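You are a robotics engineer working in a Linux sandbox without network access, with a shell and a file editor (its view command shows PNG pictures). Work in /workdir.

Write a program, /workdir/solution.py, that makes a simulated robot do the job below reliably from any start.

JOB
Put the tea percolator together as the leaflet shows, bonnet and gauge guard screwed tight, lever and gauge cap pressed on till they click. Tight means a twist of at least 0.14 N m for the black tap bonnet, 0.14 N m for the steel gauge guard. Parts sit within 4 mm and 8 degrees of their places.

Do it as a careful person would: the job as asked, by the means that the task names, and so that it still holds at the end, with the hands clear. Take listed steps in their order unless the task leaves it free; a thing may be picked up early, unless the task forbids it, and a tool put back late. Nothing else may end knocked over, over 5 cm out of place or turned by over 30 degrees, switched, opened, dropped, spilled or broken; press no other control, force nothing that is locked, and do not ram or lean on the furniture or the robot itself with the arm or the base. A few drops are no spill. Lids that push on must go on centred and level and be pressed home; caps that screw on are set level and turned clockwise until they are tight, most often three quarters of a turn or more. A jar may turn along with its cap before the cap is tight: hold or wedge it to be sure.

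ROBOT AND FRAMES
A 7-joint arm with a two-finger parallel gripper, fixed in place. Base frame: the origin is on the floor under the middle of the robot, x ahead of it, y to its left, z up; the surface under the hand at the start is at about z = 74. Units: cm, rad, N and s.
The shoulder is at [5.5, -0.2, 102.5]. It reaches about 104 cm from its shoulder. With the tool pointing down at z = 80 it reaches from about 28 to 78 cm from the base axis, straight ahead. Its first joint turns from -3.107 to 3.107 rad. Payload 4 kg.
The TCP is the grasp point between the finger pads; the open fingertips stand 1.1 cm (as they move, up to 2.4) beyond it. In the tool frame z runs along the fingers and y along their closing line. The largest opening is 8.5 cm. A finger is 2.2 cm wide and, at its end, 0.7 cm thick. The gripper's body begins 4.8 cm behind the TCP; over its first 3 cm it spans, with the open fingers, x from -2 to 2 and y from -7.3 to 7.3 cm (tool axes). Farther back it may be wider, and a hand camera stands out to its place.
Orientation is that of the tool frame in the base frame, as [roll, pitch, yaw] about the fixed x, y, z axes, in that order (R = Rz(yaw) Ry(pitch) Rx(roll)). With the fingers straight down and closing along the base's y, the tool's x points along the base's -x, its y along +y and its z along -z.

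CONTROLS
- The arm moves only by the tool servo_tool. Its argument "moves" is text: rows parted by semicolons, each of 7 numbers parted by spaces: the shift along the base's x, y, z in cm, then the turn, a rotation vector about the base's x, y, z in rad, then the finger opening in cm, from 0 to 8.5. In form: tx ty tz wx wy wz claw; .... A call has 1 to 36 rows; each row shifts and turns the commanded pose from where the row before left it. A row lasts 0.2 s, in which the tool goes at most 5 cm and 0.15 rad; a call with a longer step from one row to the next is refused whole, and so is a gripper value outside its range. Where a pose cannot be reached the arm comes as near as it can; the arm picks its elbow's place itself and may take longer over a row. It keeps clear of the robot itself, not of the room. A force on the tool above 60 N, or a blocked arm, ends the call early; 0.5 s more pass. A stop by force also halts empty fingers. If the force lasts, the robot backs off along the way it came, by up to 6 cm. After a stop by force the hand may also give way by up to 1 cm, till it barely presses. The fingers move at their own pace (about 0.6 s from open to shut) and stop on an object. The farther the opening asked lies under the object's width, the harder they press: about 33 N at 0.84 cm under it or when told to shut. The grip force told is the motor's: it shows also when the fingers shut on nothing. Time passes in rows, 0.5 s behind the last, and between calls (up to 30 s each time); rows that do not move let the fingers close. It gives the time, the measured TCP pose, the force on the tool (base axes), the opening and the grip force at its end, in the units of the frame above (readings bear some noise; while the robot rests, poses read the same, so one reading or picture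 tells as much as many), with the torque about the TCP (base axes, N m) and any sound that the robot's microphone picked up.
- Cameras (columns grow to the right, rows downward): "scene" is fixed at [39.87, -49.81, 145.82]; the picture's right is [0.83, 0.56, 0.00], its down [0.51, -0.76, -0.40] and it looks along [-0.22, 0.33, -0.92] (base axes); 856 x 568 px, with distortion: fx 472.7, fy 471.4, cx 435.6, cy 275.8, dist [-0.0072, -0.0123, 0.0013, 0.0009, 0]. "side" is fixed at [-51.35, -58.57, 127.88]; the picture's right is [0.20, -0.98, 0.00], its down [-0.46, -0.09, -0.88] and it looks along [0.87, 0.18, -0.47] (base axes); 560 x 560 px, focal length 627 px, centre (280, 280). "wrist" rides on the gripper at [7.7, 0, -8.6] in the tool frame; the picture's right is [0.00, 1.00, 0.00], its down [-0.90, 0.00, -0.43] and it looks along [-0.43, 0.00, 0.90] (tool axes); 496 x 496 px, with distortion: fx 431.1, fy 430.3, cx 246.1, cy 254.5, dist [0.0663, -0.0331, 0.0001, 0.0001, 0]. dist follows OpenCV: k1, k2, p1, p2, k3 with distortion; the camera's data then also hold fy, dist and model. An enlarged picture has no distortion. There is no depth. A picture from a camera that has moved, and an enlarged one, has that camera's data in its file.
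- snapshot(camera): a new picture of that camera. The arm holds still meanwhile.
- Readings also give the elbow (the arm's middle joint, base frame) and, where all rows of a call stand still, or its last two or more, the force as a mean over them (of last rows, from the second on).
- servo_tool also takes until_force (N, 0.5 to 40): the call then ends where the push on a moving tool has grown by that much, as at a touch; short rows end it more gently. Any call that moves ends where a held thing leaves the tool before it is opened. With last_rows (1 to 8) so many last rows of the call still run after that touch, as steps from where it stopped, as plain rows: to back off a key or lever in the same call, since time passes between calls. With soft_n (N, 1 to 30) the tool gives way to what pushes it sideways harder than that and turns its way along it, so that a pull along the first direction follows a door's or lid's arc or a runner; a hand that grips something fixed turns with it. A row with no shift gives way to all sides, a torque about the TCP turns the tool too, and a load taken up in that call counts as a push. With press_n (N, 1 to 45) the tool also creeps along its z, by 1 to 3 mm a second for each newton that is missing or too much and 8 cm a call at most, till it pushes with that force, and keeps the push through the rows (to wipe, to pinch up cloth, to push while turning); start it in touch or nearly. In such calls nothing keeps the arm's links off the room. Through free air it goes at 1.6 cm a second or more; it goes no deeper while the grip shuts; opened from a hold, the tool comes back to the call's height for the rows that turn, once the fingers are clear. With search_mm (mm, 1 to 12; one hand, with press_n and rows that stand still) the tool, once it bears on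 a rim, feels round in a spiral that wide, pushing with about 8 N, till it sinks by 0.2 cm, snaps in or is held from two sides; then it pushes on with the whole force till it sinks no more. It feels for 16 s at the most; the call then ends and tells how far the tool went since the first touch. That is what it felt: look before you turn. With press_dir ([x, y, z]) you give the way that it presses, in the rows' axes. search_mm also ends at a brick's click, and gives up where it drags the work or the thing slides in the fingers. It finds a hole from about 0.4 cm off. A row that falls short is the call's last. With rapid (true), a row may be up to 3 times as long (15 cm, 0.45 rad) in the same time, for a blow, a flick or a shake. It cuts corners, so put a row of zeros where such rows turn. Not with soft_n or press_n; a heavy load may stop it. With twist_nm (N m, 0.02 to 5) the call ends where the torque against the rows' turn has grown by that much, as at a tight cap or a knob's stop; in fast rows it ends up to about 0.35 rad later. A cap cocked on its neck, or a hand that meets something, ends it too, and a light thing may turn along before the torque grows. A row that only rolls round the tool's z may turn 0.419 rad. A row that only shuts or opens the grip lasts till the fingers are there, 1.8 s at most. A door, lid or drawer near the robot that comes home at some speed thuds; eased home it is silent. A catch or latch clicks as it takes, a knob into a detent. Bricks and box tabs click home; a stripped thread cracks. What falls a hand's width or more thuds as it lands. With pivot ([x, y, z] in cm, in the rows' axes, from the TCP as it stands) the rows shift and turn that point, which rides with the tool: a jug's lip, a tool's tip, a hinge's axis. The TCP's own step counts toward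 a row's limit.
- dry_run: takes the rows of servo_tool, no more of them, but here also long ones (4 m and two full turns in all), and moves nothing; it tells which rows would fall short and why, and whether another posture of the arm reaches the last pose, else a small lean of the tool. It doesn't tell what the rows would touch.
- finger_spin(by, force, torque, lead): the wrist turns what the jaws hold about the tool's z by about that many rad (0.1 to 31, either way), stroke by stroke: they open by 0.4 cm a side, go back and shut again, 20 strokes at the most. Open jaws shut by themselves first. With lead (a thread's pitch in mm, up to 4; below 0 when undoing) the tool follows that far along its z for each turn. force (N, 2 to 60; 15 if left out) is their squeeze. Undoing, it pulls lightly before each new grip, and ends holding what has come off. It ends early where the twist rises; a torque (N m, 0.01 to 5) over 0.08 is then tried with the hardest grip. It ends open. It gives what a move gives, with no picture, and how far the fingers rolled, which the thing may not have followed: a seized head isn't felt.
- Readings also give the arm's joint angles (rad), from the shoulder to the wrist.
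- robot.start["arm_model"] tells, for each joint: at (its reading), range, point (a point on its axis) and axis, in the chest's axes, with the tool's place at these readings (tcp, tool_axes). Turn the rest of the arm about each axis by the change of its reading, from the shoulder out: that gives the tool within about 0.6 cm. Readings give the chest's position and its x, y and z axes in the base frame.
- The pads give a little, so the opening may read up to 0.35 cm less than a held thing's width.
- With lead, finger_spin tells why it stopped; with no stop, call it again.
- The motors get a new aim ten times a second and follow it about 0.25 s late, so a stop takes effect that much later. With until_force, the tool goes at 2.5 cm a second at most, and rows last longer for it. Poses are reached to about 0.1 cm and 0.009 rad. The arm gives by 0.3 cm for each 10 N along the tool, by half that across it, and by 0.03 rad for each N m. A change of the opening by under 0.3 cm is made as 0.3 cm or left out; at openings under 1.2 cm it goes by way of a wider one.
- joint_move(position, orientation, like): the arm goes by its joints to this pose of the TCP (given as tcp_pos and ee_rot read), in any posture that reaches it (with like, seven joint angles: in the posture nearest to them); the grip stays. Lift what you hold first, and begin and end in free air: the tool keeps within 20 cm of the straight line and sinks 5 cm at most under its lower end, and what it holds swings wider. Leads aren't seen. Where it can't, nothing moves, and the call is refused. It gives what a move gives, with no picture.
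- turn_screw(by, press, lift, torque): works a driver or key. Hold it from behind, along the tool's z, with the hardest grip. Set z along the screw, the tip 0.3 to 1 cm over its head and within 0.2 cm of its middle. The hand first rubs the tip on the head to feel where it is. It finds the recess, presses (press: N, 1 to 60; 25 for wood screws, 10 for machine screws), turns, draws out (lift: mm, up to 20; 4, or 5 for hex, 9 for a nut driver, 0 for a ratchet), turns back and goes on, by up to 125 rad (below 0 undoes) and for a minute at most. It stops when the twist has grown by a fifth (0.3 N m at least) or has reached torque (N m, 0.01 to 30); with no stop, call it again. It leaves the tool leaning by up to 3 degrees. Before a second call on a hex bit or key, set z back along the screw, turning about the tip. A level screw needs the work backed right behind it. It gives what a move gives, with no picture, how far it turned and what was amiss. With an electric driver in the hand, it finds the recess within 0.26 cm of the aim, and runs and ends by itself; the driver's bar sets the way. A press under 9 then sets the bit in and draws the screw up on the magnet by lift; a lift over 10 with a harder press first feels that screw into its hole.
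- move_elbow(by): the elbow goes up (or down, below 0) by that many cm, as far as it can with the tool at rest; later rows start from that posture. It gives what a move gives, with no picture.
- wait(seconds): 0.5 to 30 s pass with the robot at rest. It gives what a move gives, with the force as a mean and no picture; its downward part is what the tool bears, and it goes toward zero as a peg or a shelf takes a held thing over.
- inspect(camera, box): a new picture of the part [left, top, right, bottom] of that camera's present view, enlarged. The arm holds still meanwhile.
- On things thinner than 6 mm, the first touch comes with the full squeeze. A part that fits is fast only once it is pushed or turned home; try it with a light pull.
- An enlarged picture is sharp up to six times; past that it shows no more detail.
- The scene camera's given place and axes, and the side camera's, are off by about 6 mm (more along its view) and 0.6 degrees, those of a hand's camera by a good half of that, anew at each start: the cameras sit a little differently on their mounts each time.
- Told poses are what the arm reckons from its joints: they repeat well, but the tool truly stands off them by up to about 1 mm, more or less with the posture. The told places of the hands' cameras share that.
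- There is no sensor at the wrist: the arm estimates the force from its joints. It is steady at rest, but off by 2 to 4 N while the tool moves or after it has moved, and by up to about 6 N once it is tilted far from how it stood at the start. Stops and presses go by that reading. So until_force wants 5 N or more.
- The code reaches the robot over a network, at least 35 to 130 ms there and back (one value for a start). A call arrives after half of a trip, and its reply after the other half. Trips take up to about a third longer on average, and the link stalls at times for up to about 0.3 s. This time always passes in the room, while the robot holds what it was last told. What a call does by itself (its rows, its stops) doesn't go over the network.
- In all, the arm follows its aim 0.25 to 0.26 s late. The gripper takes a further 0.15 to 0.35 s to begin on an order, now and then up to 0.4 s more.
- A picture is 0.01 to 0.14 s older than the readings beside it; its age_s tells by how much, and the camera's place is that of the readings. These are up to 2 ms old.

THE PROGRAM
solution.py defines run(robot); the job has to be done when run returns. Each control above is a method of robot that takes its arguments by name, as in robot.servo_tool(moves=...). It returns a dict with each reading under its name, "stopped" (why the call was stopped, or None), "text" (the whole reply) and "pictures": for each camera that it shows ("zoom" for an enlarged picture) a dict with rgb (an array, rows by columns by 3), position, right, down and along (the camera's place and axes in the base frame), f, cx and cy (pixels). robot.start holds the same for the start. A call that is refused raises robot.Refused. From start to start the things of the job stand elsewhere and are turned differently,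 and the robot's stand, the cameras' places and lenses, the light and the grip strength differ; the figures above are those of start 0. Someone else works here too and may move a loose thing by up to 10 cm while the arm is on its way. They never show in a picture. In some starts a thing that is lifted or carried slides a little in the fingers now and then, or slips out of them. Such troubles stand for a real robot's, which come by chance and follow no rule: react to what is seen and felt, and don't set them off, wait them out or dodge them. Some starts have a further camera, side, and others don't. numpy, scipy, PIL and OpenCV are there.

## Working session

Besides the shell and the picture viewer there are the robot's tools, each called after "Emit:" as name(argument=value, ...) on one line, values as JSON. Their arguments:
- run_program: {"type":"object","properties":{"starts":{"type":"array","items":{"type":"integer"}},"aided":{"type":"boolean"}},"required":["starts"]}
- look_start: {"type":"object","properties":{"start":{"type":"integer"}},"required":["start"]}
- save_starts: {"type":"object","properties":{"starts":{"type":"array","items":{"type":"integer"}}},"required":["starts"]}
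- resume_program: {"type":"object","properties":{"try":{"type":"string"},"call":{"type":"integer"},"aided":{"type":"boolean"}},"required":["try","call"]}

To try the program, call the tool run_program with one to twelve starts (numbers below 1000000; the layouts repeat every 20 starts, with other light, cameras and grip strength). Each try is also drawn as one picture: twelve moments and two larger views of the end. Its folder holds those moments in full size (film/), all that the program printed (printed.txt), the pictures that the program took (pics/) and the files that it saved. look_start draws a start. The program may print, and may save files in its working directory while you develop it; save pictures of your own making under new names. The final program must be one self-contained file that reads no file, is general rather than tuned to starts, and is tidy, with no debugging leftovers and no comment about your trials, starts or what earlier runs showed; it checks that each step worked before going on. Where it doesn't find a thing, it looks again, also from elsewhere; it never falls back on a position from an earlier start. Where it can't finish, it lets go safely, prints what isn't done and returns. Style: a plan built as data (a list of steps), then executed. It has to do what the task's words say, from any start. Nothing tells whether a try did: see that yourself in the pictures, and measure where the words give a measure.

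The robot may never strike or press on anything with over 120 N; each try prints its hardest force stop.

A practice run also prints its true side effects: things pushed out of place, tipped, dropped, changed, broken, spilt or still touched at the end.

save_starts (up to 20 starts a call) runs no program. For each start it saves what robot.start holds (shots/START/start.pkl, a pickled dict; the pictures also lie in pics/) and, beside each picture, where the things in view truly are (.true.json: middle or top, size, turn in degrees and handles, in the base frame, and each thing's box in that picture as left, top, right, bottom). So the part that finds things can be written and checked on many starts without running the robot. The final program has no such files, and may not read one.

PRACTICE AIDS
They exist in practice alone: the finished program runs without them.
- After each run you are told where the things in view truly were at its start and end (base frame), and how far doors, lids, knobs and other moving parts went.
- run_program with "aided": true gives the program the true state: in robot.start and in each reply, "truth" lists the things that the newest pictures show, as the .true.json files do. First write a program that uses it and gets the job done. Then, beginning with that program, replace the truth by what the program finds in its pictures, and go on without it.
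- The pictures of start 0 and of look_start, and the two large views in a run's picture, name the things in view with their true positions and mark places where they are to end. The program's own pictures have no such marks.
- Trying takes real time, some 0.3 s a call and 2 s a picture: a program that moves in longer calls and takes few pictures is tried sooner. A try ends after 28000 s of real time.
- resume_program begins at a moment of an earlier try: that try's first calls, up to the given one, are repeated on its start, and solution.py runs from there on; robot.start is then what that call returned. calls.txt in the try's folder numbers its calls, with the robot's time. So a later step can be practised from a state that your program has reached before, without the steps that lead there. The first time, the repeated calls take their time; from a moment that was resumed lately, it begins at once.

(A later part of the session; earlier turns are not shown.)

```bash
cd /workdir; cat src/c_vision.py src/c2_search.py
```

```text
FINE = 64       # steps per unit in which a picture's slopes are kept


def tones(rgb):
    return np.sqrt(rgb.astype(np.float32) + 8) * 20


def slopes(image, blur):
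    smooth = cv2.GaussianBlur(image, (0, 0), blur)
    return cv2.Sobel(smooth, cv2.CV_32F, 1, 0) / 8, cv2.Sobel(smooth, cv2.CV_32F, 0, 1) / 8


def doubled(gx, gy):
    """The slopes of all colours as one vector at twice their angle, so that their sign does not matter."""
    return np.dstack([(gx * gx - gy * gy).sum(2), 2 * (gx * gy).sum(2)])


class Shot:
    """A picture with its camera."""

    def __init__(self, picture, eye=None, axes=None):
        self.rgb = picture['rgb'].astype(np.uint8)
        if eye is None:
            eye = np.array(picture['position'], float)
            axes = Rotation.from_matrix(np.array([picture[k] for k in ('right', 'down', 'along')]).T).as_matrix()
        self.eye, self.axes = eye, axes
        self.focal = np.array([picture['f'], picture.get('fy', picture['f'])])
        self.centre = np.array([picture['cx'], picture['cy']])
        self.dist = np.array(picture.get('dist', np.zeros(5)), float)
        self.hand = None        # the tool's pose and opening, if the hand camera took it
        self.earlier = None     # an earlier shot from the same point, if there is one

    @cached_property
    def slopes(self):
        return [np.round(slope * FINE).astype(np.int16) for slope in slopes(tones(self.rgb), 1.)]

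    def pixels(self, points):
        local = (np.asarray(points) - self.eye) @ self.axes
        xy = local[..., :2] / np.maximum(local[..., 2:], 1e-3)
        if self.dist.any():
            k1, k2, p1, p2, k3 = self.dist
            x, y = xy[..., 0], xy[..., 1]
            r2 = np.minimum(x * x + y * y, 1.5)
            gain = 1 + r2 * (k1 + r2 * (k2 + r2 * k3))
            xy = np.stack([x * gain + 2 * p1 * x * y + p2 * (r2 + 2 * x * x),
                           y * gain + p1 * (r2 + 2 * y * y) + 2 * p2 * x * y], -1)
        return xy * self.focal + self.centre

    def per_cm(self, point):
        return self.focal[0] / ((point - self.eye) @ self.axes[:, 2])

    def inside(self, uv, margin=3):
        return ((uv > margin) & (uv < np.array(self.rgb.shape[1::-1]) - 1 - margin)).all(-1)

    def sample(self, uv, image=None):
        uv = uv.astype(np.float32)
        return cv2.remap(self.rgb if image is None else image, uv[..., 0], uv[..., 1], cv2.INTER_LINEAR,
                         borderMode=cv2.BORDER_REPLICATE)

    def colours(self, points):
        return self.sample(self.pixels(points)[None])[0]

    def normals(self, outline):
        uv = self.pixels(outline[:, :3])
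        tangent = self.pixels(outline[:, :3] + .01 * outline[:, 3:]) - uv
        return uv, tangent[:, ::-1] * (1, -1) / (np.linalg.norm(tangent, axis=1, keepdims=True) + 1e-9)

    def match(self, outline, reach):
        """For each outline point the nearest clear edge across it: place, normal and weight."""
        uv, normal = self.normals(outline)
        steps = np.arange(-reach, reach + .01, .25)
        at = uv[:, None] + steps[:, None] * normal[:, None]
        gx, gy = (self.sample(at, slope) / FINE for slope in self.slopes)
        strength = np.linalg.norm(gx * normal[:, :1, None] + gy * normal[:, 1:, None], axis=2)
        peak = np.zeros(strength.shape, bool)
        peak[:, 1:-1] = (strength[:, 1:-1] >= strength[:, :-2]) & (strength[:, 1:-1] > strength[:, 2:])
        pick = np.arange(len(uv)), (peak * strength / (strength + 4) * np.exp(-.5 * (steps / reach) ** 2)).argmax(1)
        weight = strength[pick] ** 2 / ((gx[pick] ** 2 + gy[pick] ** 2).sum(1) + 4)
        return at[pick], normal, weight * (peak[pick] & self.inside(uv))

    def agreement(self, outline, offsets, step):
        """How well the outline lies on edges when it is shifted by each of the offsets, which are `step` cm apart."""
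        uv, (x, y) = self.pixels(outline[:, :3] + offsets[::7, None]), self.normals(outline)[1].T
        blur = .4 * step * self.per_cm(outline[:, :3].mean(0))
        size = np.array(self.rgb.shape[1::-1])
        low = np.clip(uv.min((0, 1)) - 20, 0, size - 8).astype(int)
        high = np.clip(uv.max((0, 1)) + 20, low + 8, size).astype(int)
        gx, gy = (slope[low[1]:high[1], low[0]:high[0]] / np.float32(FINE) for slope in self.slopes)
        edges = cv2.GaussianBlur(doubled(gx, gy), (0, 0), blur)
        edges /= np.linalg.norm(edges, axis=2, keepdims=True) + 4 / (1 + blur)
        scores = []
        for part in np.array_split(offsets, len(offsets) // 1000 + 1):
            uv = self.pixels(outline[:, :3] + part[:, None])
            along = (self.sample(uv - low, edges) * np.c_[x * x - y * y, 2 * x * y]).sum(2)
            scores.append((along * self.inside(uv)).mean(1))
        return np.concatenate(scores)

    def unhidden(self, points, others=()):
        """Which points are in the picture and behind neither the fingers nor the other things."""
        way = sight_lines(points, self.eye)
        free = self.inside(self.pixels(points))
        for thing in others:
            free &= ~thing.shape.holds(thing.local(way)).any(1)
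        if self.hand:
            p, R, width = self.hand
            eye, local = (self.eye - p) @ R, (points - p) @ R
            for low, high in hand_boxes(width)[[0, 1, 2, 6, 7, 8]]:
                a, b = (low - local) / (eye - local + 1e-9), (high - local) / (eye - local + 1e-9)
                enter, leave = np.minimum(a, b).max(1), np.maximum(a, b).min(1)
                free &= (enter > leave) | (leave < .01)
        return free


def lattice(axes, spans, steps):
    """A grid of offsets along the axes."""
    ticks = [np.arange(-round(span / step), round(span / step) + 1) * step for span, step in zip(spans, steps)]
    return np.stack(np.meshgrid(*ticks), -1).reshape(-1, len(ticks)) @ np.array(axes)


def fit(shots, outlines, pose, start, spread, reaches=(8, 5, 3, 2)):
    """Lays outlines on the pictures' edges. pose(x, shot) places them; x stays near `start`.

    outlines(x, shot) gives what the shot shows, in the frame that pose places. Returns x and the share that fits.
    """
    start, spread = np.array(start, float), np.array(spread, float)
    x = start.copy()
    for reach in reaches:
        views = [(shot, outlines(x, shot)) for shot in shots]
        views = [(shot, edges, *shot.match(placed(edges, *pose(x, shot)), reach))
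                 for shot, edges in views if len(edges)]
        if not views:
            return x, 0.
        weight = np.concatenate([view[-1] for view in views])

        def misses(y):
            return np.concatenate([((shot.pixels(placed(edges, *pose(y, shot))[:, :3]) - at) * normal).sum(1)
                                   for shot, edges, at, normal, _ in views])

        def costs(d):
            r = np.sqrt(weight) * misses(start + d * spread) * 4 / reach
            return np.r_[np.sign(r) * np.sqrt(np.log1p(r * r)) * reach / 2.8, d]

        x = start + least_squares(costs, (x - start) / spread, max_nfev=12).x * spread
    return x, float(np.mean(weight * (np.abs(misses(x)) < 1.6)))


def seen_edges(thing, shot, others=()):
    edges = thing.shape.outline(thing.local(shot.eye))
    return edges[shot.unhidden(placed(edges, thing.p, thing.R)[:, :3], others)]


def find_near(shots, thing, span, others=(), rise=.01, spin=1e-4):
    """The thing's pose near the one supposed: up to `span` aside, about `rise` up and `spin` turned."""
    views = [(shot, placed(seen_edges(thing, shot, others), thing.p, thing.R)) for shot in shots]
    views = [(shot, edges) for shot, edges in views if len(edges) >= 8]
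    if not views:
        return thing, 0.
    step = max(span / 25, 2.5 / max(shot.per_cm(thing.middle) for shot, _ in views))
    offsets = lattice(np.eye(3)[:2], (span, span), (step, step))
    p = thing.p + offsets[sum(shot.agreement(edges, offsets, step) for shot, edges in views).argmax()]

    def pose(x, _=None):
        return p + x[:3], turn(x[3] * UP) @ thing.R

    x, share = fit(shots, lambda x, shot: seen_edges(Thing(thing.shape, *pose(x)), shot, others), pose,
                   np.zeros(4), (.3, .3, rise, spin), (5, 3, 2))
    return Thing(thing.shape, *pose(x)), share


def find_free(shots, thing, span, rise, others=()):
    """Like find_near, for a thing that the first shot shows about there, at any height near the one supposed.

    A lying thing may be propped up at one end, and the shots may disagree a little about its place.
    """
    ray, level = shots[0].eye - thing.middle, np.cross(UP, thing.R[:, 2])
    step = max(span / 7, 2 / shots[0].per_cm(thing.middle))
    offsets = lattice([(1, 0, 0), (0, 1, 0), ray / np.linalg.norm(ray)], (span, span, rise), (step, step, 3 * step))
    guesses = []
    for tip in lattice([level], [.36 * (level @ level > .5)], [.12]):
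        guess, scores = thing.moved(spin=tip), np.zeros(len(offsets))
        for shot in shots:
            edges = seen_edges(guess, shot, others)
            if len(edges) >= 8:
                scores += shot.agreement(placed(edges, guess.p, guess.R), offsets, 1.5 * step) / len(shots)
        guesses.append((scores.max() * (1 - np.linalg.norm(tip) / 2), guess.moved(offsets[scores.argmax()])))
    guess = best(guesses)[1]

    def pose(x, shot):
        moved = guess.moved(x[:3] + shot.axes[:, :2] @ x[6:].reshape(-1, 2)[shots.index(shot)], guess.R @ x[3:6])
        return moved.p, moved.R

    spread = [.3, .3, .3, .05, .05, 1e-4 if thing.shape.round else .3] + [.03] * 2 * len(shots)
    reaches = [reach for reach in (12, 8, 5, 3, 2) if reach < max(6, shots[0].per_cm(guess.middle) / 4)]
    x, share = fit(shots, lambda x, shot: seen_edges(Thing(thing.shape, *pose(x, shot)), shot, others), pose,
                   np.zeros(len(spread)), spread, reaches)
    return guess.moved(x[:3], guess.R @ x[3:6]), share


def find_held(shot, thing, others):
    """The pose of a thing between the fingers, where it may have slid down and, if it is held off centre, tipped."""
    p, R, width = shot.hand
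    pivot = p + R[:, 2] * (fingertip(width) - .6)
    lopsided = np.linalg.norm((thing.middle - pivot)[:2]) > 1.5

    def pose(x, _=None):
        Q = turn(R[:, 1] * x[3])
        return pivot + Q @ (thing.p - pivot) + R[:, :2] @ x[:2] - x[2] * UP, Q @ thing.R

    def edges(x, _=None):
        return seen_edges(Thing(thing.shape, *pose(x)), shot, others)

    slides, tips = np.arange(-.6, 2.2, .03), np.arange(-.2, .21, .025) if lopsided else np.zeros(1)
    aside = fit([shot], edges, pose, np.zeros(4), (.02, .15, .02, .002), (6,))[0][1]
    outline = edges(np.array([0, 0, .3, 0]))
    if len(outline) < 8:
        return thing, 0.
    scores = np.array([shot.agreement(placed(outline, *pose(np.array([0, aside, 0, tip]))), -np.outer(slides, UP), .05)
                       - .3 * abs(tip) - .02 * np.abs(slides) for tip in tips])
    i, j = np.unravel_index(scores.argmax(), scores.shape)
    spread = .03, .05, .2, .02 if lopsided else 1e-4
    x, share = fit([shot], edges, pose, (0, aside, slides[j], tips[i]), spread, (5, 3, 2))
    return Thing(thing.shape, *pose(x * (1, 0, 1, 1))), share


def colour_match(thing, shots, others=()):
    """From 0 to 1: how well the pictures show the thing's colour at its place."""
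    points = thing.shape.skin()
    points = points[points[:, 2] > .45 * thing.shape.height] * (.75, .75, 1) @ thing.R.T + thing.p
    points = points[::len(points) // 80 + 1]
    colours = np.vstack([shot.colours(points)[shot.unhidden(points, others)] for shot in shots]) + 4.
    if len(colours) < 8:
        return 0.
    tint = np.median(colours / colours.sum(1, keepdims=True), 0)[::2]
    vivid = np.subtract(thing.shape.tint, Shape.tint)
    LOG.tint = tint  #DEV
    miss = min(np.linalg.norm(tint - Shape.tint - gain * vivid) for gain in np.arange(.6, 1.7, .1))
    return float(np.exp(-.5 * (max(miss - .04, 0) / .05) ** 2))


def is_new(thing, shots, others):
    """False if an earlier shot shows the same at the thing's place."""
    points = thing.shape.skin() * (.7, .7, 1) @ thing.R.T + thing.p
    points = points[::len(points) // 120 + 1]
    for shot in shots:
        if shot.earlier:
            now, then = tones(shot.colours(points)), tones(shot.earlier.colours(points))
            changes = np.linalg.norm(now - then, axis=1)[shot.unhidden(points, others)]
            if len(changes) > 8 and np.median(changes) < 21:
                return False
    return True


def find_ring(shots, centre, inner, outer, span):
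    """The middle of a flat ring: edges along both rims, none between them."""
    step = (outer - inner) / 14
    n, m = int((outer + .1) / step), int(span / step)
    y, x = np.mgrid[-n:n + 1, -n:n + 1] * step
    r, angle = np.hypot(x, y), np.arctan2(y, x)
    rims = sum(np.exp(-.5 * ((r - q) / step) ** 2) / q for q in (inner, outer))
    band = 1. * ((r > inner + 2.5 * step) & (r < outer - 2.5 * step))
    kernels = rims * np.cos(2 * angle) / rims.sum(), rims * np.sin(2 * angle) / rims.sum(), -band / band.sum()
    y, x = np.mgrid[-n - m:n + m + 1, -n - m:n + m + 1] * step
    total = 0
    for shot in shots:
        image = shot.sample(shot.pixels(centre + np.stack([x, y, 0 * x], -1))).astype(np.float32)
        a, b = cv2.split(doubled(*slopes(image, .8)))
        size = np.hypot(a, b)
        total += sum(cv2.filter2D(layer / (size + 16), -1, kernel.astype(np.float32))
                     for layer, kernel in zip((a, b, size), kernels))[n:-n, n:-n] / len(shots)
    v, u = np.unravel_index(total.argmax(), total.shape)
    return centre + ((u - m) * step, (v - m) * step, 0)


class Area:
    """A square of the table, as a grid, with the pictures that show it."""

    def __init__(self, shots, centre, half, step):
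        self.shots, self.step, self.levels = shots, step, {}
        n = int(half / step / 2) * 4
        ticks = (np.arange(n) - (n - 1) / 2) * step
        self.grid = np.dstack([*np.meshgrid(ticks + centre[0], ticks + centre[1]), np.zeros((n, n))]).astype(np.float32)
        self.coarse = cv2.resize(self.grid, (n // 4, n // 4), interpolation=cv2.INTER_AREA)

    def level(self, z):
        """The direction of the edges, as a doubled angle, if they all lay at height z."""
        if z not in self.levels:
            total, count = 0, 0
            for shot in self.shots:
                uv = cv2.resize(shot.pixels(self.coarse + z * UP), self.grid.shape[1::-1])
                (a, b), seen = cv2.split(doubled(*slopes(tones(shot.sample(uv)), .8))), shot.inside(uv)
                total, count = total + np.stack([a, b]) * seen / (np.hypot(a, b) + 9), count + seen
            self.levels[z] = (total / np.maximum(count, 1) ** .7).astype(np.float32)
        return self.levels[z]

    def agreement(self, edges):
        """How well the level edges lie on edges of the pictures, for each place of the grid."""
        n, total = int(np.abs(edges[:, :2]).max() / self.step) + 2, 0
        for z in np.unique(edges[:, 2]):
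            part = edges[edges[:, 2] == z]
            u, v = np.round(part[:, :2] / self.step).astype(int).T + n
            angle = 2 * np.arctan2(part[:, 4], part[:, 3])
            for layer, weights in zip(self.level(round(z, 2)), (-np.cos(angle), -np.sin(angle))):
                kernel = np.zeros((2 * n + 1, 2 * n + 1), np.float32)
                np.add.at(kernel, (v, u), weights / len(edges))
                total = total + cv2.filter2D(layer, -1, kernel, borderType=cv2.BORDER_CONSTANT)
        return total

    def candidates(self, edges, z, count, yaws=(0.,)):
        """The likeliest places and turns for a thing with these level edges that stands at height z."""
        peaks, peak_yaws, found = -np.inf, 0., []
        for yaw in yaws:
            scores = self.agreement(placed(edges, z * UP, turn(yaw * UP)))
            peaks, peak_yaws = np.maximum(scores, peaks), np.where(scores > peaks, yaw, peak_yaws)
        self.levels.clear()
        for _ in range(count):
            v, u = np.unravel_index(peaks.argmax(), peaks.shape)
            found.append((self.grid[v, u] + z * UP, peak_yaws[v, u], float(peaks[v, u])))
            cv2.circle(peaks, (int(u), int(v)), int(1.2 / self.step), -1, -1)
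        return found

    def find(self, shape, z, others, allowed=lambda p: True):
        """The likeliest pose, with its score, of an upright shape that stands at height z clear of the other things."""
        edges, guesses, found = shape.outline(40 * UP), [], [(0., None)]
        yaws = (0.,) if shape.round else np.arange(0, np.pi, .35 / shape.radius)
        for p, yaw, score in self.candidates(edges[edges[:, 5] == 0], z, 40, yaws):
            thing = Thing(shape, p, turn(yaw * UP))
            spine = p + np.outer((.5, 1, 2, 4), UP)
            if allowed(p) and not any(other.shape.holds(other.local(spine)).any() for other in others):
                guesses.append((score * colour_match(thing, self.shots, others), thing))
        for _, guess in ranked(guesses)[:4]:
            thing, share = find_near(self.shots, guess, .15, others, .3, 1e-4 if shape.round else .1)
            score = share * colour_match(thing, self.shots, others)
            found.append((score, Thing(shape, np.r_[thing.p[:2], z], thing.R)))
        LOG.found = found  #DEV
        return best(found)


def find_anyhow(shape, shots, centre, half, others):
    """Scored poses, the likeliest first, of a shape that rests in any way at about the centre's height."""
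    guesses, found = [], []

    def look_again(thing, views, span, rise):
        thing, share = find_free(views, thing, span, rise, others)
        found.append((share * colour_match(thing, shots, others) * is_new(thing, shots, others), thing))

    for shot in shots:
        area = Area([shot], centre, half, max(1.6 / shot.per_cm(centre), .04))
        for R, height in shape.rests():
            edges = placed(shape.outline(40 * R[2]), -R[:, 2] * shape.height / 2, R)
            edges = edges[np.abs(edges[:, 5]) < .5]
            edges[:, 2] = np.round(edges[:, 2] * 2) / 2
            yaws = (0.,) if shape.round and abs(R[2, 2]) > .5 else np.arange(0, 2 * np.pi, min(.3 / shape.reach, .2))
            for p, yaw, score in area.candidates(edges, centre[2] + height, int(half) + 1, yaws):
                thing = Thing(shape, p - R[:, 2] * shape.height / 2, R).moved(spin=yaw * UP)
                if score > .2 and is_new(thing, [shot], others):
                    guesses.append((score * colour_match(thing, [shot], others), shot, thing))
    for _, shot, guess in ranked(guesses)[:10]:
        ray, views = shot.eye - guess.middle, [shot] + [other for other in shots if other is not shot]
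        look_again(guess.moved(ray / ray[2] * .8), views, .4, 1.6)
    for guess in best(found)[1].reversals() if found else ():
        look_again(guess, shots, .5, .5)
    return ranked(found)
```

```bash
cd /workdir; cat src/d_arm.py src/e_pan.py; cat src/a_base.py
```

```text
class Arm:
    """The arm with its gripper and its hand camera."""

    def __init__(self, robot):
        self.robot, self.model = robot, robot.start['arm_model']
        self.read(robot.start)
        self.heard = []
        self.aim_p, self.aim_R, self.opening = self.p, self.R, min(self.width, 8.5)
        self.lens = Shot(robot.start['pictures'].get('wrist') or robot.snapshot(camera='wrist')['pictures']['wrist'])
        self.eye, self.axes = np.array([7.69, 0, -8.72]), self.R.T @ self.lens.axes
        self.base = np.array(robot.start['chest position']) + self.model['point'][0]

    def read(self, reply):
        self.p, self.R = np.array(reply['tcp_pos']), Rotation.from_euler('xyz', reply['ee_rot']).as_matrix()
        self.q, self.width = np.array(reply['joint angles']), reply['width']
        self.force, self.reply = np.array(reply['contact_force']), reply
        return reply

    def rebase(self):
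        self.aim_p, self.aim_R = self.p, self.R

    def send(self, rows, **options):
        for first in range(0, len(rows), 36):
            part = np.round(rows[first:first + 36], 4)
            text = '; '.join(' '.join(f'{value:.4f}' for value in row) for row in part)
            try:
                reply = self.read(self.robot.servo_tool(moves=text, **options))
            except self.robot.Refused as why:
                raise Trouble(f'a move is refused: {why}') from why
            for row in part:
                self.aim_p, self.aim_R = self.aim_p + row[:3], turn(row[3:6]) @ self.aim_R
            LOG.call('servo', self, options, len(part))  #DEV
            self.heard += [row for row in reply['text'].split('\n') if row.startswith('heard')]
            short = 'out of reach' in reply['text']
            if reply['stopped'] or short or 'press_n' in options:
                self.rebase()
            if reply['stopped'] or short:
                break
        return reply

    def move(self, p=None, R=None, opening=None, step=4., swing=.14, rest=0, **options):
        """A straight move in rows of `step` cm and `swing` rad at most, then `rest` rows at rest."""
        shift = np.zeros(3) if p is None else p - self.aim_p
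        spin = np.zeros(3) if R is None else turn_between(self.aim_R, R)
        self.opening = self.opening if opening is None else float(np.clip(opening, 0, 8.5))
        n = int(max(1, np.ceil(np.linalg.norm(shift) / step), np.ceil(np.linalg.norm(spin) / swing)))
        return self.send([[*shift / n, *spin / n, self.opening]] * n + [[0] * 6 + [self.opening]] * rest, **options)

    def settle(self, p, R):
        """Moves until the readings show the pose."""
        for gain in 1, .7, .5:
            if np.linalg.norm((p - self.p) * (1, 1, .3)) < .07:
                break
            self.move(self.aim_p + gain * (p - self.p), R, rest=1)

    def forward(self, q):
        p, R = np.array(self.model['tcp']), np.array(self.model['tool_axes']).T
        for i in reversed(range(7)):
            Q, point = turn(np.array(self.model['axis'][i]) * (q[i] - self.model['at'][i])), self.model['point'][i]
            p, R = point + Q @ (p - point), Q @ R
        return p + self.robot.start['chest position'], R

    def outward(self, p):
        return heading(p - self.base)

    def usual(self, p, R):
        """Joint angles like those in which the arm takes the pose with its elbow up."""
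        azimuth = self.outward(p - 31 * R[:, 2])
        return np.array([azimuth, .3, 0, 1.7, 0, 1.15, wrap(heading(R[:, 0]) - azimuth)])

    def posture(self, p, R, bend=.1):
        """Joint angles for the pose with the elbow up, or None if it is out of reach."""
        liked = self.usual(p, R)
        low, high = (np.array(self.model['range']) + (.08, -.08)).T

        def misses(q):
            at, axes = self.forward(q)
            return np.r_[at - p, 30 * turn_between(R, axes), (q - liked) * (.05, .005, .05, .005, .025, .005, .005)]

        found = least_squares(misses, np.clip(liked, low + .01, high - .01), bounds=(low, high), max_nfev=30)
        return found.x if np.linalg.norm(found.fun[:6]) < .05 and found.x[3] > bend else None

    def within_reach(self, p, R):
        """The place itself, or one nearer to the robot at which the elbow is still well bent."""
        inward = np.r_[(self.base - p)[:2], 0]
        for share in np.arange(0, .5, .03):
            if self.posture(p + share * inward, R, .55) is not None:
                return p + share * inward
        return p

    def stretch(self, p, R):
        """The share of the arm's length that the pose takes."""
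        shoulder, elbow, wrist = np.array(self.model['point'])[[1, 3, 5]]
        away = p - np.linalg.norm(wrist - self.model['tcp']) * R[:, 2] - shoulder - self.robot.start['chest position']
        return np.linalg.norm(away) / (np.linalg.norm(elbow - shoulder) + np.linalg.norm(wrist - elbow))

    def winding(self, p, R):
        """How far the hand is turned against the arm."""
        return wrap(heading(np.cross(R[:, 1], -UP)) - self.outward(p))

    def swing(self, p, R):
        """Goes round the base to a pose, never winding the wrist past its half turn."""
        start, level = self.aim_p, (1, 1, 0)
        sweep = wrap(self.outward(p) - self.outward(start))
        spin = sweep + self.winding(p, R) - self.winding(start, self.aim_R)
        tilt, end = turn_between(self.aim_R, turn(-spin * UP) @ R), turn(-sweep * UP) @ (p - self.base)
        way = abs(sweep) * max(np.linalg.norm(end * level), np.linalg.norm((start - self.base) * level))
        way += np.linalg.norm(self.base + end - start)
        n = int(max(way / 4.5, (abs(spin) + np.linalg.norm(tilt)) / .145)) + 1
        poses = [(self.base + turn(t * sweep * UP) @ ((1 - t) * (start - self.base) + t * end),
                  turn(t * spin * UP) @ turn(t * tilt) @ self.aim_R) for t in np.linspace(0, 1, n + 1)]
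        return self.send([[*(b - a), *turn_between(A, B), self.opening] for (a, A), (b, B) in zip(poses, poses[1:])])

    def jump(self, p, R):
        """Goes by the joints into the usual posture, and gives whether it could. The tool may sink by 5 cm."""
        q, angles = self.usual(p, R), Rotation.from_matrix(R).as_euler('xyz')
        try:
            self.read(self.robot.joint_move(position=p.tolist(), orientation=angles.tolist(), like=q.tolist()))
        except self.robot.Refused:
            LOG.say('JUMP refused')  #DEV
            return False
        self.rebase()
        LOG.call('jump', self, {}, 0)  #DEV
        return True

    def at(self, p, R):
        return np.linalg.norm(self.p - p) < .6 and np.linalg.norm(turn_between(self.R, R)) < .05

    def shot(self, picture):
        shot = Shot(picture, self.p + self.R @ self.eye, self.R @ self.axes)
        shot.hand = self.p, self.R, self.width
        LOG.shot(shot, picture)  #DEV
        return shot

    def snapshot(self):
        return self.shot(self.robot.snapshot(camera='wrist')['pictures']['wrist'])

    def zoom(self, points, margin=0.):
        """An enlarged picture round the points, with `margin` cm to spare."""
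        lens, points = self.lens, np.atleast_2d(points)
        lens.eye, lens.axes = self.p + self.R @ self.eye, self.R @ self.axes
        uv, size = lens.pixels(points), np.array(lens.rgb.shape[1::-1])
        half = np.clip(np.ptp(uv, axis=0).max() / 2 + margin * lens.per_cm(points.mean(0)), 42, size.min() / 2)
        middle = np.clip((uv.min(0) + uv.max(0)) / 2, half, size - half)
        box = np.r_[middle - half, middle + half].astype(int).tolist()
        return self.shot(self.robot.inspect(camera='wrist', box=box)['pictures']['zoom'])

    def panorama(self):
        """The whole view at twice the detail, pieced together from four enlarged pictures."""
        size, focal = 2 * self.lens.rgb.shape[0], 2 * self.lens.focal[0]
        eye, axes = self.p + self.R @ self.eye, self.R @ self.axes
        v, u = np.mgrid[1.5:size:4, 1.5:size:4] - (size - 1) / 2
        points = eye + np.stack([u, v, focal + 0 * u], -1) @ axes.T
        rgb, total = 0, 1e-6
        for left, top in (0, 0), (0, .46), (.46, 0), (.46, .46):
            box = (np.array([left, top, left + .54, top + .54]) * size / 2).astype(int).tolist()
            tile = self.shot(self.robot.inspect(camera='wrist', box=box)['pictures']['zoom'])
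            uv = cv2.resize(tile.pixels(points).astype(np.float32), (size, size))
            weight = np.clip(np.minimum(uv, np.array(tile.rgb.shape[1::-1]) - 1 - uv).min(-1, keepdims=True), 1e-3, 60)
            weight = weight.astype(np.float32)
            rgb, total = rgb + weight * tile.sample(uv), total + weight
        return self.shot(dict(rgb=np.round(rgb / total), f=focal, cx=(size - 1) / 2, cy=(size - 1) / 2))

    def overhead(self, eye):
        """The pose in which the camera looks straight down from `eye`."""
        R = tool(self.outward(eye), np.arcsin(self.axes[0, 2]))
        return eye - R @ self.eye, R

    def calibrate(self):
        """Corrects the camera's mount by the finger pads in its pictures."""
        shots = []
        for width, z in (5, .3), (8.5, -.3):
            self.move(opening=width, rest=5)
            shots += [self.zoom(self.p + self.R @ (1.1, side * (width / 2 + .3), z), 2.5) for side in (1, -1)]

        def pose(x, shot):
            p, R, _ = shot.hand
            return p + R @ x[:3], R @ turn(x[3:])

        def edges(_, shot):
            return pad_edges(shot.hand[2])

        sight = self.eye / np.linalg.norm(self.eye)
        offsets = lattice([sight, (0, 1, 0), np.cross(sight, (0, 1, 0))], (1.5, 1, 1), (.13, .06, .06))
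        scores = np.mean([shot.agreement(placed(edges(0, shot), *shot.hand[:2]), offsets @ shot.hand[1].T, .06)
                          for shot in shots], 0)
        start, spread = [*offsets[scores.argmax()], 0, 0, 0], (.3, .3, .3, .006, .006, .006)
        x, _ = fit(shots, edges, pose, start, spread, (6, 4, 3, 2))
        LOG.say('calib', x, _, scores.max())  #DEV
        LOG.draw(shots, [placed(edges(x, s), *pose(x, s)) for s in shots], 'calib')  #DEV
        if scores.max() > .25:
            self.eye, self.axes = turn(-x[3:]) @ (self.eye - x[:3]), turn(-x[3:]) @ self.axes
        return scores.max() > .25

    def swivel_camera(self, point, shift):
        """Turns the camera's mount about the fingers, so that what it placed at `point` moves by `shift`."""
        arm = (point - self.p) @ self.R
        Q = turn(np.cross(arm, shift @ self.R) / (arm @ arm))
        self.eye, self.axes = Q @ self.eye, Q @ self.axes

_do, _lower, _examine = Job.do, Job.lower, Job.examine
state = dict(lower=0, release=0)
Job.do = lambda self, step: _do(self, step) if step is PLAN[0] else None
def lower(self, step, goal, entry, end):
    state['lower'] += 1
    if state['lower'] == 1 and self.robot.start['tcp_pos'][0] * 100 % 2 < 1:
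        d = self.way_out(goal.R) / 9 * 1.2
        print('MISPLACED'); self.arm.move(self.arm.aim_p + d); self.arm.move(self.arm.aim_p - UP, step=.3, until_force=6)
        state['release'] = 1
        return
    return _lower(self, step, goal, entry, end)
def examine(self, name, thing, span, rise=.01):
    found, share = _examine(self, name, thing, span, rise)
    if span == 6:
        state['release'] += 1
        shot, others = self.arm.zoom(thing.skin(), span + .3), self.things(name)
        print('release', round(share, 2), np.round(found.p - thing.p, 2), 'rivals', [round(float(np.linalg.norm(find_near([shot], thing.moved(d * thing.R[:, 1]), 6, others, .01, .05)[0].p - found.p)), 2) for d in (-5.5, -3.3, -2.2, -1.1, 1.1, 2.2, 3.3, 5.5)])
        if state['release'] == 1: share = 0
    return found, share
Job.lower, Job.examine = lower, examine
"""Puts the tea percolator together in the order of its leaflet. Units: cm, rad, N."""
from copy import copy
from dataclasses import dataclass, field
from functools import cached_property
from itertools import product

import cv2
import numpy as np
from scipy.optimize import least_squares
from scipy.spatial.transform import Rotation

UP = np.array([0., 0., 1.])


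class Trouble(Exception):
    """Something did not go as it should; the step may be tried again."""


class Stuck(Exception):
    """A step cannot be finished."""


def ranked(scored):
    return sorted(scored, key=lambda item: -item[0])


def best(scored):
    return ranked(scored)[0]


def turn(vector):
    return Rotation.from_rotvec(vector).as_matrix()


def turn_between(start, end):
    return Rotation.from_matrix(end @ start.T).as_rotvec()


def wrap(angle):
    return (angle + np.pi) % (2 * np.pi) - np.pi


def heading(vector):
    return np.arctan2(vector[1], vector[0])


def tool(azimuth, lean=0.):
    """Fingers down, the hand camera on the side `azimuth`, the hand leaning to that side."""
    return turn(azimuth * UP) @ turn([0, lean, 0]) @ np.diag([1., -1, -1])


# An outline is an array of edge points, each with the edge's direction.

def line(a, b, n=12):
    a, b = np.array(a, float), np.array(b, float)
    along = (np.arange(n)[:, None] + .5) / n
    return np.hstack([a + along * (b - a), np.tile((b - a) / np.linalg.norm(b - a), (n, 1))])


def circle(r, z, n=48):
    t = (np.arange(n) + .5) / n * 2 * np.pi
    return np.stack([r * np.cos(t), r * np.sin(t), z + 0 * t, -np.sin(t), np.cos(t), 0 * t], 1)


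def polygon(corners, n=12):
    return np.vstack([line(a, b, n) for a, b in zip(corners, corners[1:] + corners[:1])])


def rectangle(x, y, z, n=12):
    return polygon([(x, y, z), (-x, y, z), (-x, -y, z), (x, -y, z)], n)


def placed(outline, p, R=np.eye(3)):
    return np.hstack([outline[:, :3] @ R.T + p, outline[:, 3:] @ R.T])


def sight_lines(points, eye):
    """Points on the way from each point to the eye."""
    ray = eye - points
    ray /= np.linalg.norm(ray, axis=1, keepdims=True)
    return points[:, None] + ray[:, None] * np.geomspace(.06, 16, 48)[:, None]
```

```bash
cd /workdir; cat src/b_shapes.py | sed -n 1,234p; cat src/z_log.py
```

```text
@dataclass
class Shape:
    """A turned part, as (radius, height) from its foot up, with further rings and edges on it."""
    profile: list
    rings: list = ()
    edges: np.ndarray = field(default_factory=lambda: np.zeros((0, 6)))
    tint: tuple = (.31, .36)        # the shares of red and of blue in its colour
    round: bool = True
    reversible: bool = False

    @property
    def height(self):
        return max(self.profile[-1][1], self.edges[:, 2].max(initial=0))

    @property
    def radius(self):
        return max(max(r for r, _ in self.profile), np.hypot(*self.edges[:, :2].T).max(initial=0))

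    @property
    def reach(self):
        return np.hypot(self.radius, self.height / 2)

    @property
    def squat(self):
        """Whether it is too wide to fall over."""
        return self.radius > self.height

    def radius_at(self, height):
        r, z = np.array(self.profile).T
        return np.interp(height, z + 1e-4 * np.arange(len(z)), r, 0, 0)

    def holds(self, points):
        return np.hypot(points[..., 0], points[..., 1]) < self.radius_at(points[..., 2]) - .012

    def all_edges(self, eye):
        edges = [circle(r, z) for r, z in [*self.profile, *self.rings]] + [self.edges]
        for (r0, z0), (r1, z1) in zip(self.profile, self.profile[1:]):
            if z1 - z0 > .5:
                cosine = (r0 + (eye[2] - z0) * (r1 - r0) / (z1 - z0)) / (np.hypot(*eye[:2]) + 1e-6)
                for side in (1, -1) if abs(cosine) < .98 else ():
                    a = heading(eye) + side * np.arccos(cosine)
                    out = np.array([np.cos(a), np.sin(a), 0])
                    edges.append(line(r0 * out + z0 * UP, r1 * out + z1 * UP, int(min(24, 4 + 5 * (z1 - z0)))))
        return np.vstack(edges)

    def outline(self, eye):
        """The edges that show from `eye`, in the shape's own frame."""
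        edges = self.all_edges(eye)
        return edges[~self.holds(sight_lines(edges[:, :3], eye)).any(1)]

    def skin(self):
        rings = [circle(r0 + t * (r1 - r0), z0 + t * (z1 - z0), int(12 + 8 * max(r0, r1)))
                 for (r0, z0), (r1, z1) in zip(self.profile, self.profile[1:])
                 for t in np.linspace(0, 1, 2 + int(np.hypot(r1 - r0, z1 - z0)))]
        return np.vstack(rings + [self.edges])[:, :3]

    def rests(self):
        """The turns in which it may come to rest, each with the height of its middle."""
        def height(R):
            return R[2, 2] * self.height / 2 - (self.skin() @ R[2]).min()

        lying = [min((turn((0, tilt, 0)) @ turn(roll * UP) for tilt in np.radians(range(88, 102))), key=height)
                 for roll in np.arange(1 if self.round else 4) * np.pi / 4]
        turns = [np.eye(3)] if self.squat else [np.eye(3), turn((0, np.pi, 0)), *lying]
        return [(R, height(R)) for R in turns]


class Lever(Shape):
    """A cone with a flat blade on it, whose faces look along x."""

    def holds(self, points):
        x, y, z = np.abs(points[..., 0]), np.abs(points[..., 1]), points[..., 2]
        return super().holds(points) | ((x < .4) & (y < .85 + .1 * (z - 2.7)) & (z > 2.7) & (z < 6.1))


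class Pan(Shape):
    """A flat box with slats across it, long along y."""

    def holds(self, points):
        return (np.abs(points - UP) < (2.7, 5.4, .95)).all(-1)

    def outline(self, eye):
        return self.edges


def blade():
    sides = [line((x, .9 * s, 2.8), (x, 1.25 * s, 5.8), 12) for x in (-.47, .47) for s in (1, -1)]
    return np.vstack(sides + [rectangle(.47, .95, 6.2, 10)])


def pan_rim(x, y, r):
    corner = placed(circle(r, 2, 28)[:7], (x - r, y - r, 0))
    quarter = np.vstack([corner, line((x, 0, 2), (x, y - r, 2), 7), line((0, y, 2), (x - r, y, 2), 6)])
    return np.vstack([quarter * (a, b, 1, a, b, 1) for a in (1, -1) for b in (1, -1)])


SHAPES = {
    'drip pan': Pan([(0, 0), (0, 2)], edges=np.vstack([pan_rim(2.79, 5.49, .8), pan_rim(2.52, 5.22, .55)]),
                    round=False),
    'valve cup': Shape([(.8, 0), (.97, .3), (.97, 3)], [(.79, 3)]),
    'plunger': Shape([(.6, 0), (.6, 2), (.4, 2), (.4, 5.45), (.3, 5.6)], tint=(.44, .19)),
    'bonnet': Shape([(2, 0), (2, 2.16), (1.86, 2.53)], [(.47, 2.75), (1.66, 0)]),
    'lever': Lever([(1.2, 0), (.93, 2.7)], edges=blade(), tint=(.6, .2), round=False),
    'seal': Shape([(.52, 0), (.6, .11), (.61, 1.46), (.5, 1.6)], [(.29, 1.6)], tint=(.54, .16), reversible=True),
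    'guard': Shape([(1.5, 0), (1.49, 1.56), (1.05, 1.89), (1.03, 8.94), (.97, 9)], [(.84, 9)], tint=(.27, .4)),
    'tube': Shape([(.6, 0), (.6, 8.5), (.52, 8.6)], [(.39, 8.6)], tint=(.28, .37), reversible=True),
    'cap': Shape([(1.4, 0), (1.41, 1.24), (1.15, 2.8), (.9, 3.1)], [(1.07, 0)], tint=(.16, .57)),
    'stem': Shape([(2.4, 0), (2.4, .44), (.5, 1.37), (.5, 7.3), (1.1, 7.3), (1.1, 7.5), (.5, 7.5), (.5, 12.58),
                   (.38, 12.8)]),
    'basket': Shape([(4.52, .3), (4.52, 4)], [(4.41, 4), (.9, 4), (.56, 4)]),
    'cover': Shape([(4.7, .4), (4.7, .55), (1.08, .6), (1.08, 2.4), (.9, 2.6)]),
    'lid': Shape([(7.8, 1.16), (1.56, 2.85), (1.6, 4.57), (1.31, 4.9)]),
}
# Plunger and tube stand in a block: its top, and how far apart its holes are.
BLOCK, HOLES = np.vstack([rectangle(5.1, y, 1.8, 16) for y in (.6, 1.8)]), 6.

# The body's frame stands on the table under the pot's axis, its x along the pipe toward the tap.
POT, GAUGE, TAP = 0., 11.65, 17.75
RIM = 22.5


@dataclass
class Thing:
    shape: Shape
    p: np.ndarray
    R: np.ndarray = field(default_factory=lambda: np.eye(3))

    def local(self, points):
        return (points - self.p) @ self.R

    def skin(self):
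        return self.shape.skin() @ self.R.T + self.p

    @property
    def middle(self):
        return self.p + self.R[:, 2] * self.shape.height / 2

    @property
    def bottom(self):
        return self.skin()[:, 2].min()

    @property
    def tilt(self):
        return np.arccos(np.clip(self.R[2, 2], -1, 1))

    def moved(self, shift=0., spin=(0, 0, 0)):
        """The thing shifted, and turned about its middle."""
        R = turn(spin) @ self.R
        return Thing(self.shape, self.middle + shift - R[:, 2] * self.shape.height / 2, R)

    def tipped_to(self, tilt):
        level = np.cross(UP, self.R[:, 2])
        return self.moved(spin=level / (np.linalg.norm(level) + 1e-9) * (tilt - self.tilt))

    def reversals(self):
        """The poses that look much like this one: end for end and, unless it is round, rolled."""
        rolls = [self.moved(spin=roll * self.R[:, 2]) for roll in np.arange(1 if self.shape.round else 4) * np.pi / 4]
        axis = UP if abs(self.R[2, 2]) < .5 else self.R[:, 0]
        return [] if self.shape.squat else rolls + [thing.moved(spin=np.pi * axis) for thing in rolls]


class Body(Shape):
    """The pot with its handles, its pipe and the plate under it."""

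    def holds(self, points):
        x, y, z = points[..., 0], points[..., 1], points[..., 2]
        r = np.hypot(x, y)
        return (((r < 7.55) & ((r > 7.1) | (z < 7.9)) & (z < RIM - .2))
                | ((np.hypot(x - TAP, y) < 1.6) & (z > 8.5) & (z < 12.1))
                | ((np.hypot(y, z - 9.8) < .7) & (x > 7.5) & (x < TAP)))

    def skin(self):
        posts = [Shape([(r, low), (r, high)]).skin() + (x, 0, 0)
                 for x, r, low, high in ((POT, 7.7, 0, RIM), (TAP, 1.7, 7, 12.2), (GAUGE, 1, 8, 11.85))]
        handles = [rectangle(2.6, 10.95, z, 24)[:, :3] for z in (17.5, 19.5)]
        return np.vstack(posts + handles + [self.edges[:, :3]])


def body_edges():
    plate = [line((8, y, .6), (21.2, y, .6), 24) for y in (-6.1, 6.1)] + [line((21.35, -6, .6), (21.35, 6, .6), 24)]
    pipe = [line((GAUGE + 1.1, y, 9.8), (TAP - 1.8, y, 9.8), 10) for y in (-.8, .8)]
    sockets = [placed(circle(r, z, 24), (x, 0, 0))
               for x, r, z in ((TAP, 1.6, 12.2), (TAP, 1.19, 12.2), (GAUGE, 1, 11.85))]
    return np.vstack(plate + pipe + sockets)


BODY = Body([(7.67, RIM - .15)], [(3.3, 8.9), (2.89, 8.9)], body_edges())


def fingertip(width):
    """How far the fingertips stand beyond the TCP."""
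    return 2.4 - 5.83 + np.sqrt(5.83 ** 2 - (width / 2 - .55) ** 2)


def hand_boxes(width):
    """The hand as boxes (low corner, high corner) in the tool frame."""
    g, tip, elbow = width / 2, fingertip(width), min(6.1 + .2 * width, 7.4)
    finger = [((-1.1, g, tip - 3.75), (1.1, g + .68, tip)),
              ((-.75, g, tip - 3.75), (.75, g + 1.35, tip - .65)),
              ((-1.35, g, tip - 5.6), (1.35, g + 3, tip - 3.9)),
              ((-.6, g, tip - 7.5), (.6, (g + 3.6 + elbow) / 2, tip - 5.3)),
              ((-.6, g, -9.3), (.6, elbow, tip - 7.3)),
              ((-2, g, -10.3), (2, max(g + 1.4, 3), tip - 6.1))]
    other = [((x0, -y1, z0), (x1, -y0, z1)) for (x0, y0, z0), (x1, y1, z1) in finger]
    rest = [((-2, -4.4, -10.3), (2, 4.4, -4.8)), ((-3.75, -3.75, -35), (3.75, 3.75, -10.3)),
            ((-5.45, -1.7, -12.1), (-3.2, 1.7, -8.45)), ((6.4, -2.2, -11.7), (9.6, 2.2, -8.5)),
            ((3.7, -1.5, -12.8), (7, 1.5, -10.3)), ((0, -4.5, -16.6), (7.5, 4.5, -14)),
            ((-5.5, -5.5, -38), (5.5, 5.5, -24))]
    return np.array(finger + other + rest)


def room(points, p, R, width):
    """The least distance between the hand and the points."""
    boxes, local = hand_boxes(width), ((points - p) @ R)[:, None]
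    outside = np.maximum(boxes[:, 0] - local, local - boxes[:, 1])
    return (np.linalg.norm(np.maximum(outside, 0), axis=2) + np.minimum(outside.max(2), 0)).min(initial=9)


def hand_depths(R, width):
    """How far below the TCP each of the hand's boxes reaches."""
    return -(hand_boxes(width) * R[2]).min(1).sum(1)


def pad_edges(width):
    gap, root = width / 2 + .017, fingertip(width) - 3.72
    edges = []
    for s in (1, -1):
        edges += [line((x, s * y, root + start), (x, s * y, root + 3), 16)
                  for x, y, start in ((1.1, gap + .154, .1), (1.1, gap + .661, .1), (-1.1, gap, .9))]
        edges += [line((1.1, s * (gap + y), z), (1.1, s * (gap + .61), z), 8)
                  for y, z in ((.05, root + 3.409), (.2, root))]
    return np.vstack(edges)


import pickle, time
np.set_printoptions(suppress=True, linewidth=220, precision=3)
class Log:
    def __init__(s): s.f = None; s.n = 0; s.k = 0; s.truth = {}; s.shots = []; s.t0 = time.time(); s.quiet = False; s.held = None; s.last_stop = ''
    def say(s, *a):
        if s.quiet: return
        if s.f is None: s.f = open('log.txt', 'w')
        print(*[np.round(x, 3) if isinstance(x, (float, np.floating)) else x for x in a], file=s.f, flush=True)
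    def call(s, kind, arm, options, n):
        r = arm.reply
        s.q3 = max(getattr(s, 'q3', 0), abs(arm.q[2])); s.jumps = getattr(s, 'jumps', 0) + (kind == 'jump')
        if r['stopped']: s.last_stop = r['stopped'][:200]
        skip = ('clock','tcp_pos','ee_rot','contact_force','moment','width','gripper_force','joint angles','elbow','chest position','chest axes',"joints allow a turn about the tool's z of")
        extra = [l for l in r['text'].split('\n') if l.split(':')[0] not in skip and l.strip() and l != r['stopped']]
        s.say('  ', '#%d' % s.n, kind, n, options or '', np.round(arm.p, 2), 'err', np.round(arm.p - arm.aim_p, 2), np.round(turn_between(arm.aim_R, arm.R), 3), 'F', r['contact_force'], 'M', r['moment'], 'w', r['width'], r['gripper_force'], 'q', np.round(arm.q, 2), 't', r['clock'], *(['|', str(r['stopped']).split('; the commanded pose')[0], extra] if extra or r['stopped'] else []))
    def shot(s, shot, pic):
        if s.quiet: return
        shot.n = s.n
        cv2.imwrite(('pano%03d.jpg' if 'position' not in pic else 'z%03d.jpg') % s.n, np.clip(shot.rgb, 0, 255).astype(np.uint8)[..., ::-1], [cv2.IMWRITE_JPEG_QUALITY, 95])
        s.shots.append(dict({k: v for k, v in pic.items() if k != 'rgb'}, n=s.n, truth={k: (v.get('centre'), v.get('yaw'), v.get('tilt'), v['n']) for k, v in s.truth.items()}, eye=shot.eye, axes=shot.axes, hand=shot.hand))
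        pickle.dump(s.shots, open('shots.pkl', 'wb'))
    def draw(s, shots, outlines, name):
        if s.quiet: return
        ims = []
        for shot, E in zip(shots, outlines):
            im = (255 * (shot.rgb / 255) ** .7).astype(np.uint8)
            for u in shot.pixels(E[:, :3]):
                if np.abs(u).max() < 5000: cv2.circle(im, tuple(np.round(u * 8).astype(int)), 7, (0, 255, 0), -1, cv2.LINE_AA, 3)
            ims.append(im)
        cv2.imwrite('o%03d_%s.jpg' % (s.n, name.replace(' ', '_')), np.hstack(ims)[..., ::-1])
    def wrap(s, robot):
        log = s
        class Proxy:
            start = robot.start; Refused = robot.Refused
            def __getattr__(self, name):
                def call(**k):
                    r = getattr(robot, name)(**k); log.n += 1; log.note(r); return r
                return call
        s.note(robot.start); return Proxy()
    def note(s, r):
        t = r.get('truth')
        if t:
            if isinstance(t, dict): t = t.get('things', [])
            for th in t:
                old = s.truth.get(th['name'])
                if old and 'tray' not in th['name'] and not (s.held and s.held.split()[-1] == th['name'].split()[-1]) and 'centre' in th and (np.linalg.norm(np.subtract(old['centre'], th['centre'])) > .25 or abs(old.get('tilt', 0) - th.get('tilt', 0)) > 2):
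                    s.say('MOVED', th['name'], old['centre'], old.get('yaw'), old.get('tilt'), '#%d' % old['n'], '->', th['centre'], th.get('yaw'), th.get('tilt'), '#%d' % s.n)
                s.truth[th['name']] = dict(th, n=s.n)
    def true(s, name):
        for k, v in s.truth.items():
            if k.split()[-1] == name.split()[-1]: return v
    def error(s, name, thing):
        t = s.true(name)
        return t and thing and 'err %s tilt %s' % (np.round(thing.middle - t['centre'], 2), t['tilt'])
    def site(s, along):
        t = s.true('percolator')
        if t: return np.array(t['centre'][:2]) + (along - 6.75) * turn(np.radians(t['yaw'] + 270) * UP)[:2, 0]
    def held_at(s, shot, name, held):
        s.shots[-1]['held'] = (name, held.p, held.R); pickle.dump(s.shots, open('shots.pkl', 'wb'))
    def final(s, job):
        job.robot.snapshot(camera='scene'); job.arm.snapshot()
        t = s.true('percolator')
        out = ''
        if t:
            R = turn(np.radians(t['yaw'] + 270) * UP); p = np.r_[t['centre'][:2], 74] - 6.75 * R[:, 0]
            for i, step in enumerate(PLAN):
                u = s.true(step.part)
                if not u: continue
                d = (np.r_[u['centre'][:2], u['foot_top_z'][0]] - p) @ R - ((TAP, GAUGE, POT)[(i > 4) + (i > 8)], 0, step.seat)
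                yaw = 0 if SHAPES[step.part].round else (u['yaw'] - t['yaw'] + 90) % 180 - 90
                if np.linalg.norm(d) > .25 or u['tilt'] > 3 or abs(yaw) > 3: out += '%s %s tilt %s yaw %s age %d; ' % (step.part, np.round(d, 2), u['tilt'], yaw, s.n - u['n'])
        print('real', round(time.time() - s.t0), 'calls', s.n, 'q3 %.2f' % s.q3, 'jumps', s.jumps, out[:120])
LOG = Log()
```

```bash
cd /workdir; ls runs | tail -25; cat /tmp/short.sh; df -h /workdir | tail -1; nproc
```

```text
041_start208
041_start209
042_start208
043_start208
044_start208
045_start124
045_start129
045_start135
045_start205
045_start208
045_start210
045_start211
045_start212
045_start213
045_start214
046_start135
046_start205
046_start208
046_start214
047_start135
047_start202
047_start206
047_start208
047_start214
047_start217
#!/bin/bash
sed -E 's/^ +(#[0-9]+) ([a-z]+) ([0-9]+) (\{[^}]*\})? *(\[[^]]*\]).* F (\[[^]]*\]).* w ([-0-9.]+) .* q (\[[^]]*\]) t ([0-9.]+)(.*)/\1 \2 \3 \5 F\6 w\7 t\9/' $1
/dev/vda        252G  8.7G   73G  11% /
2
```

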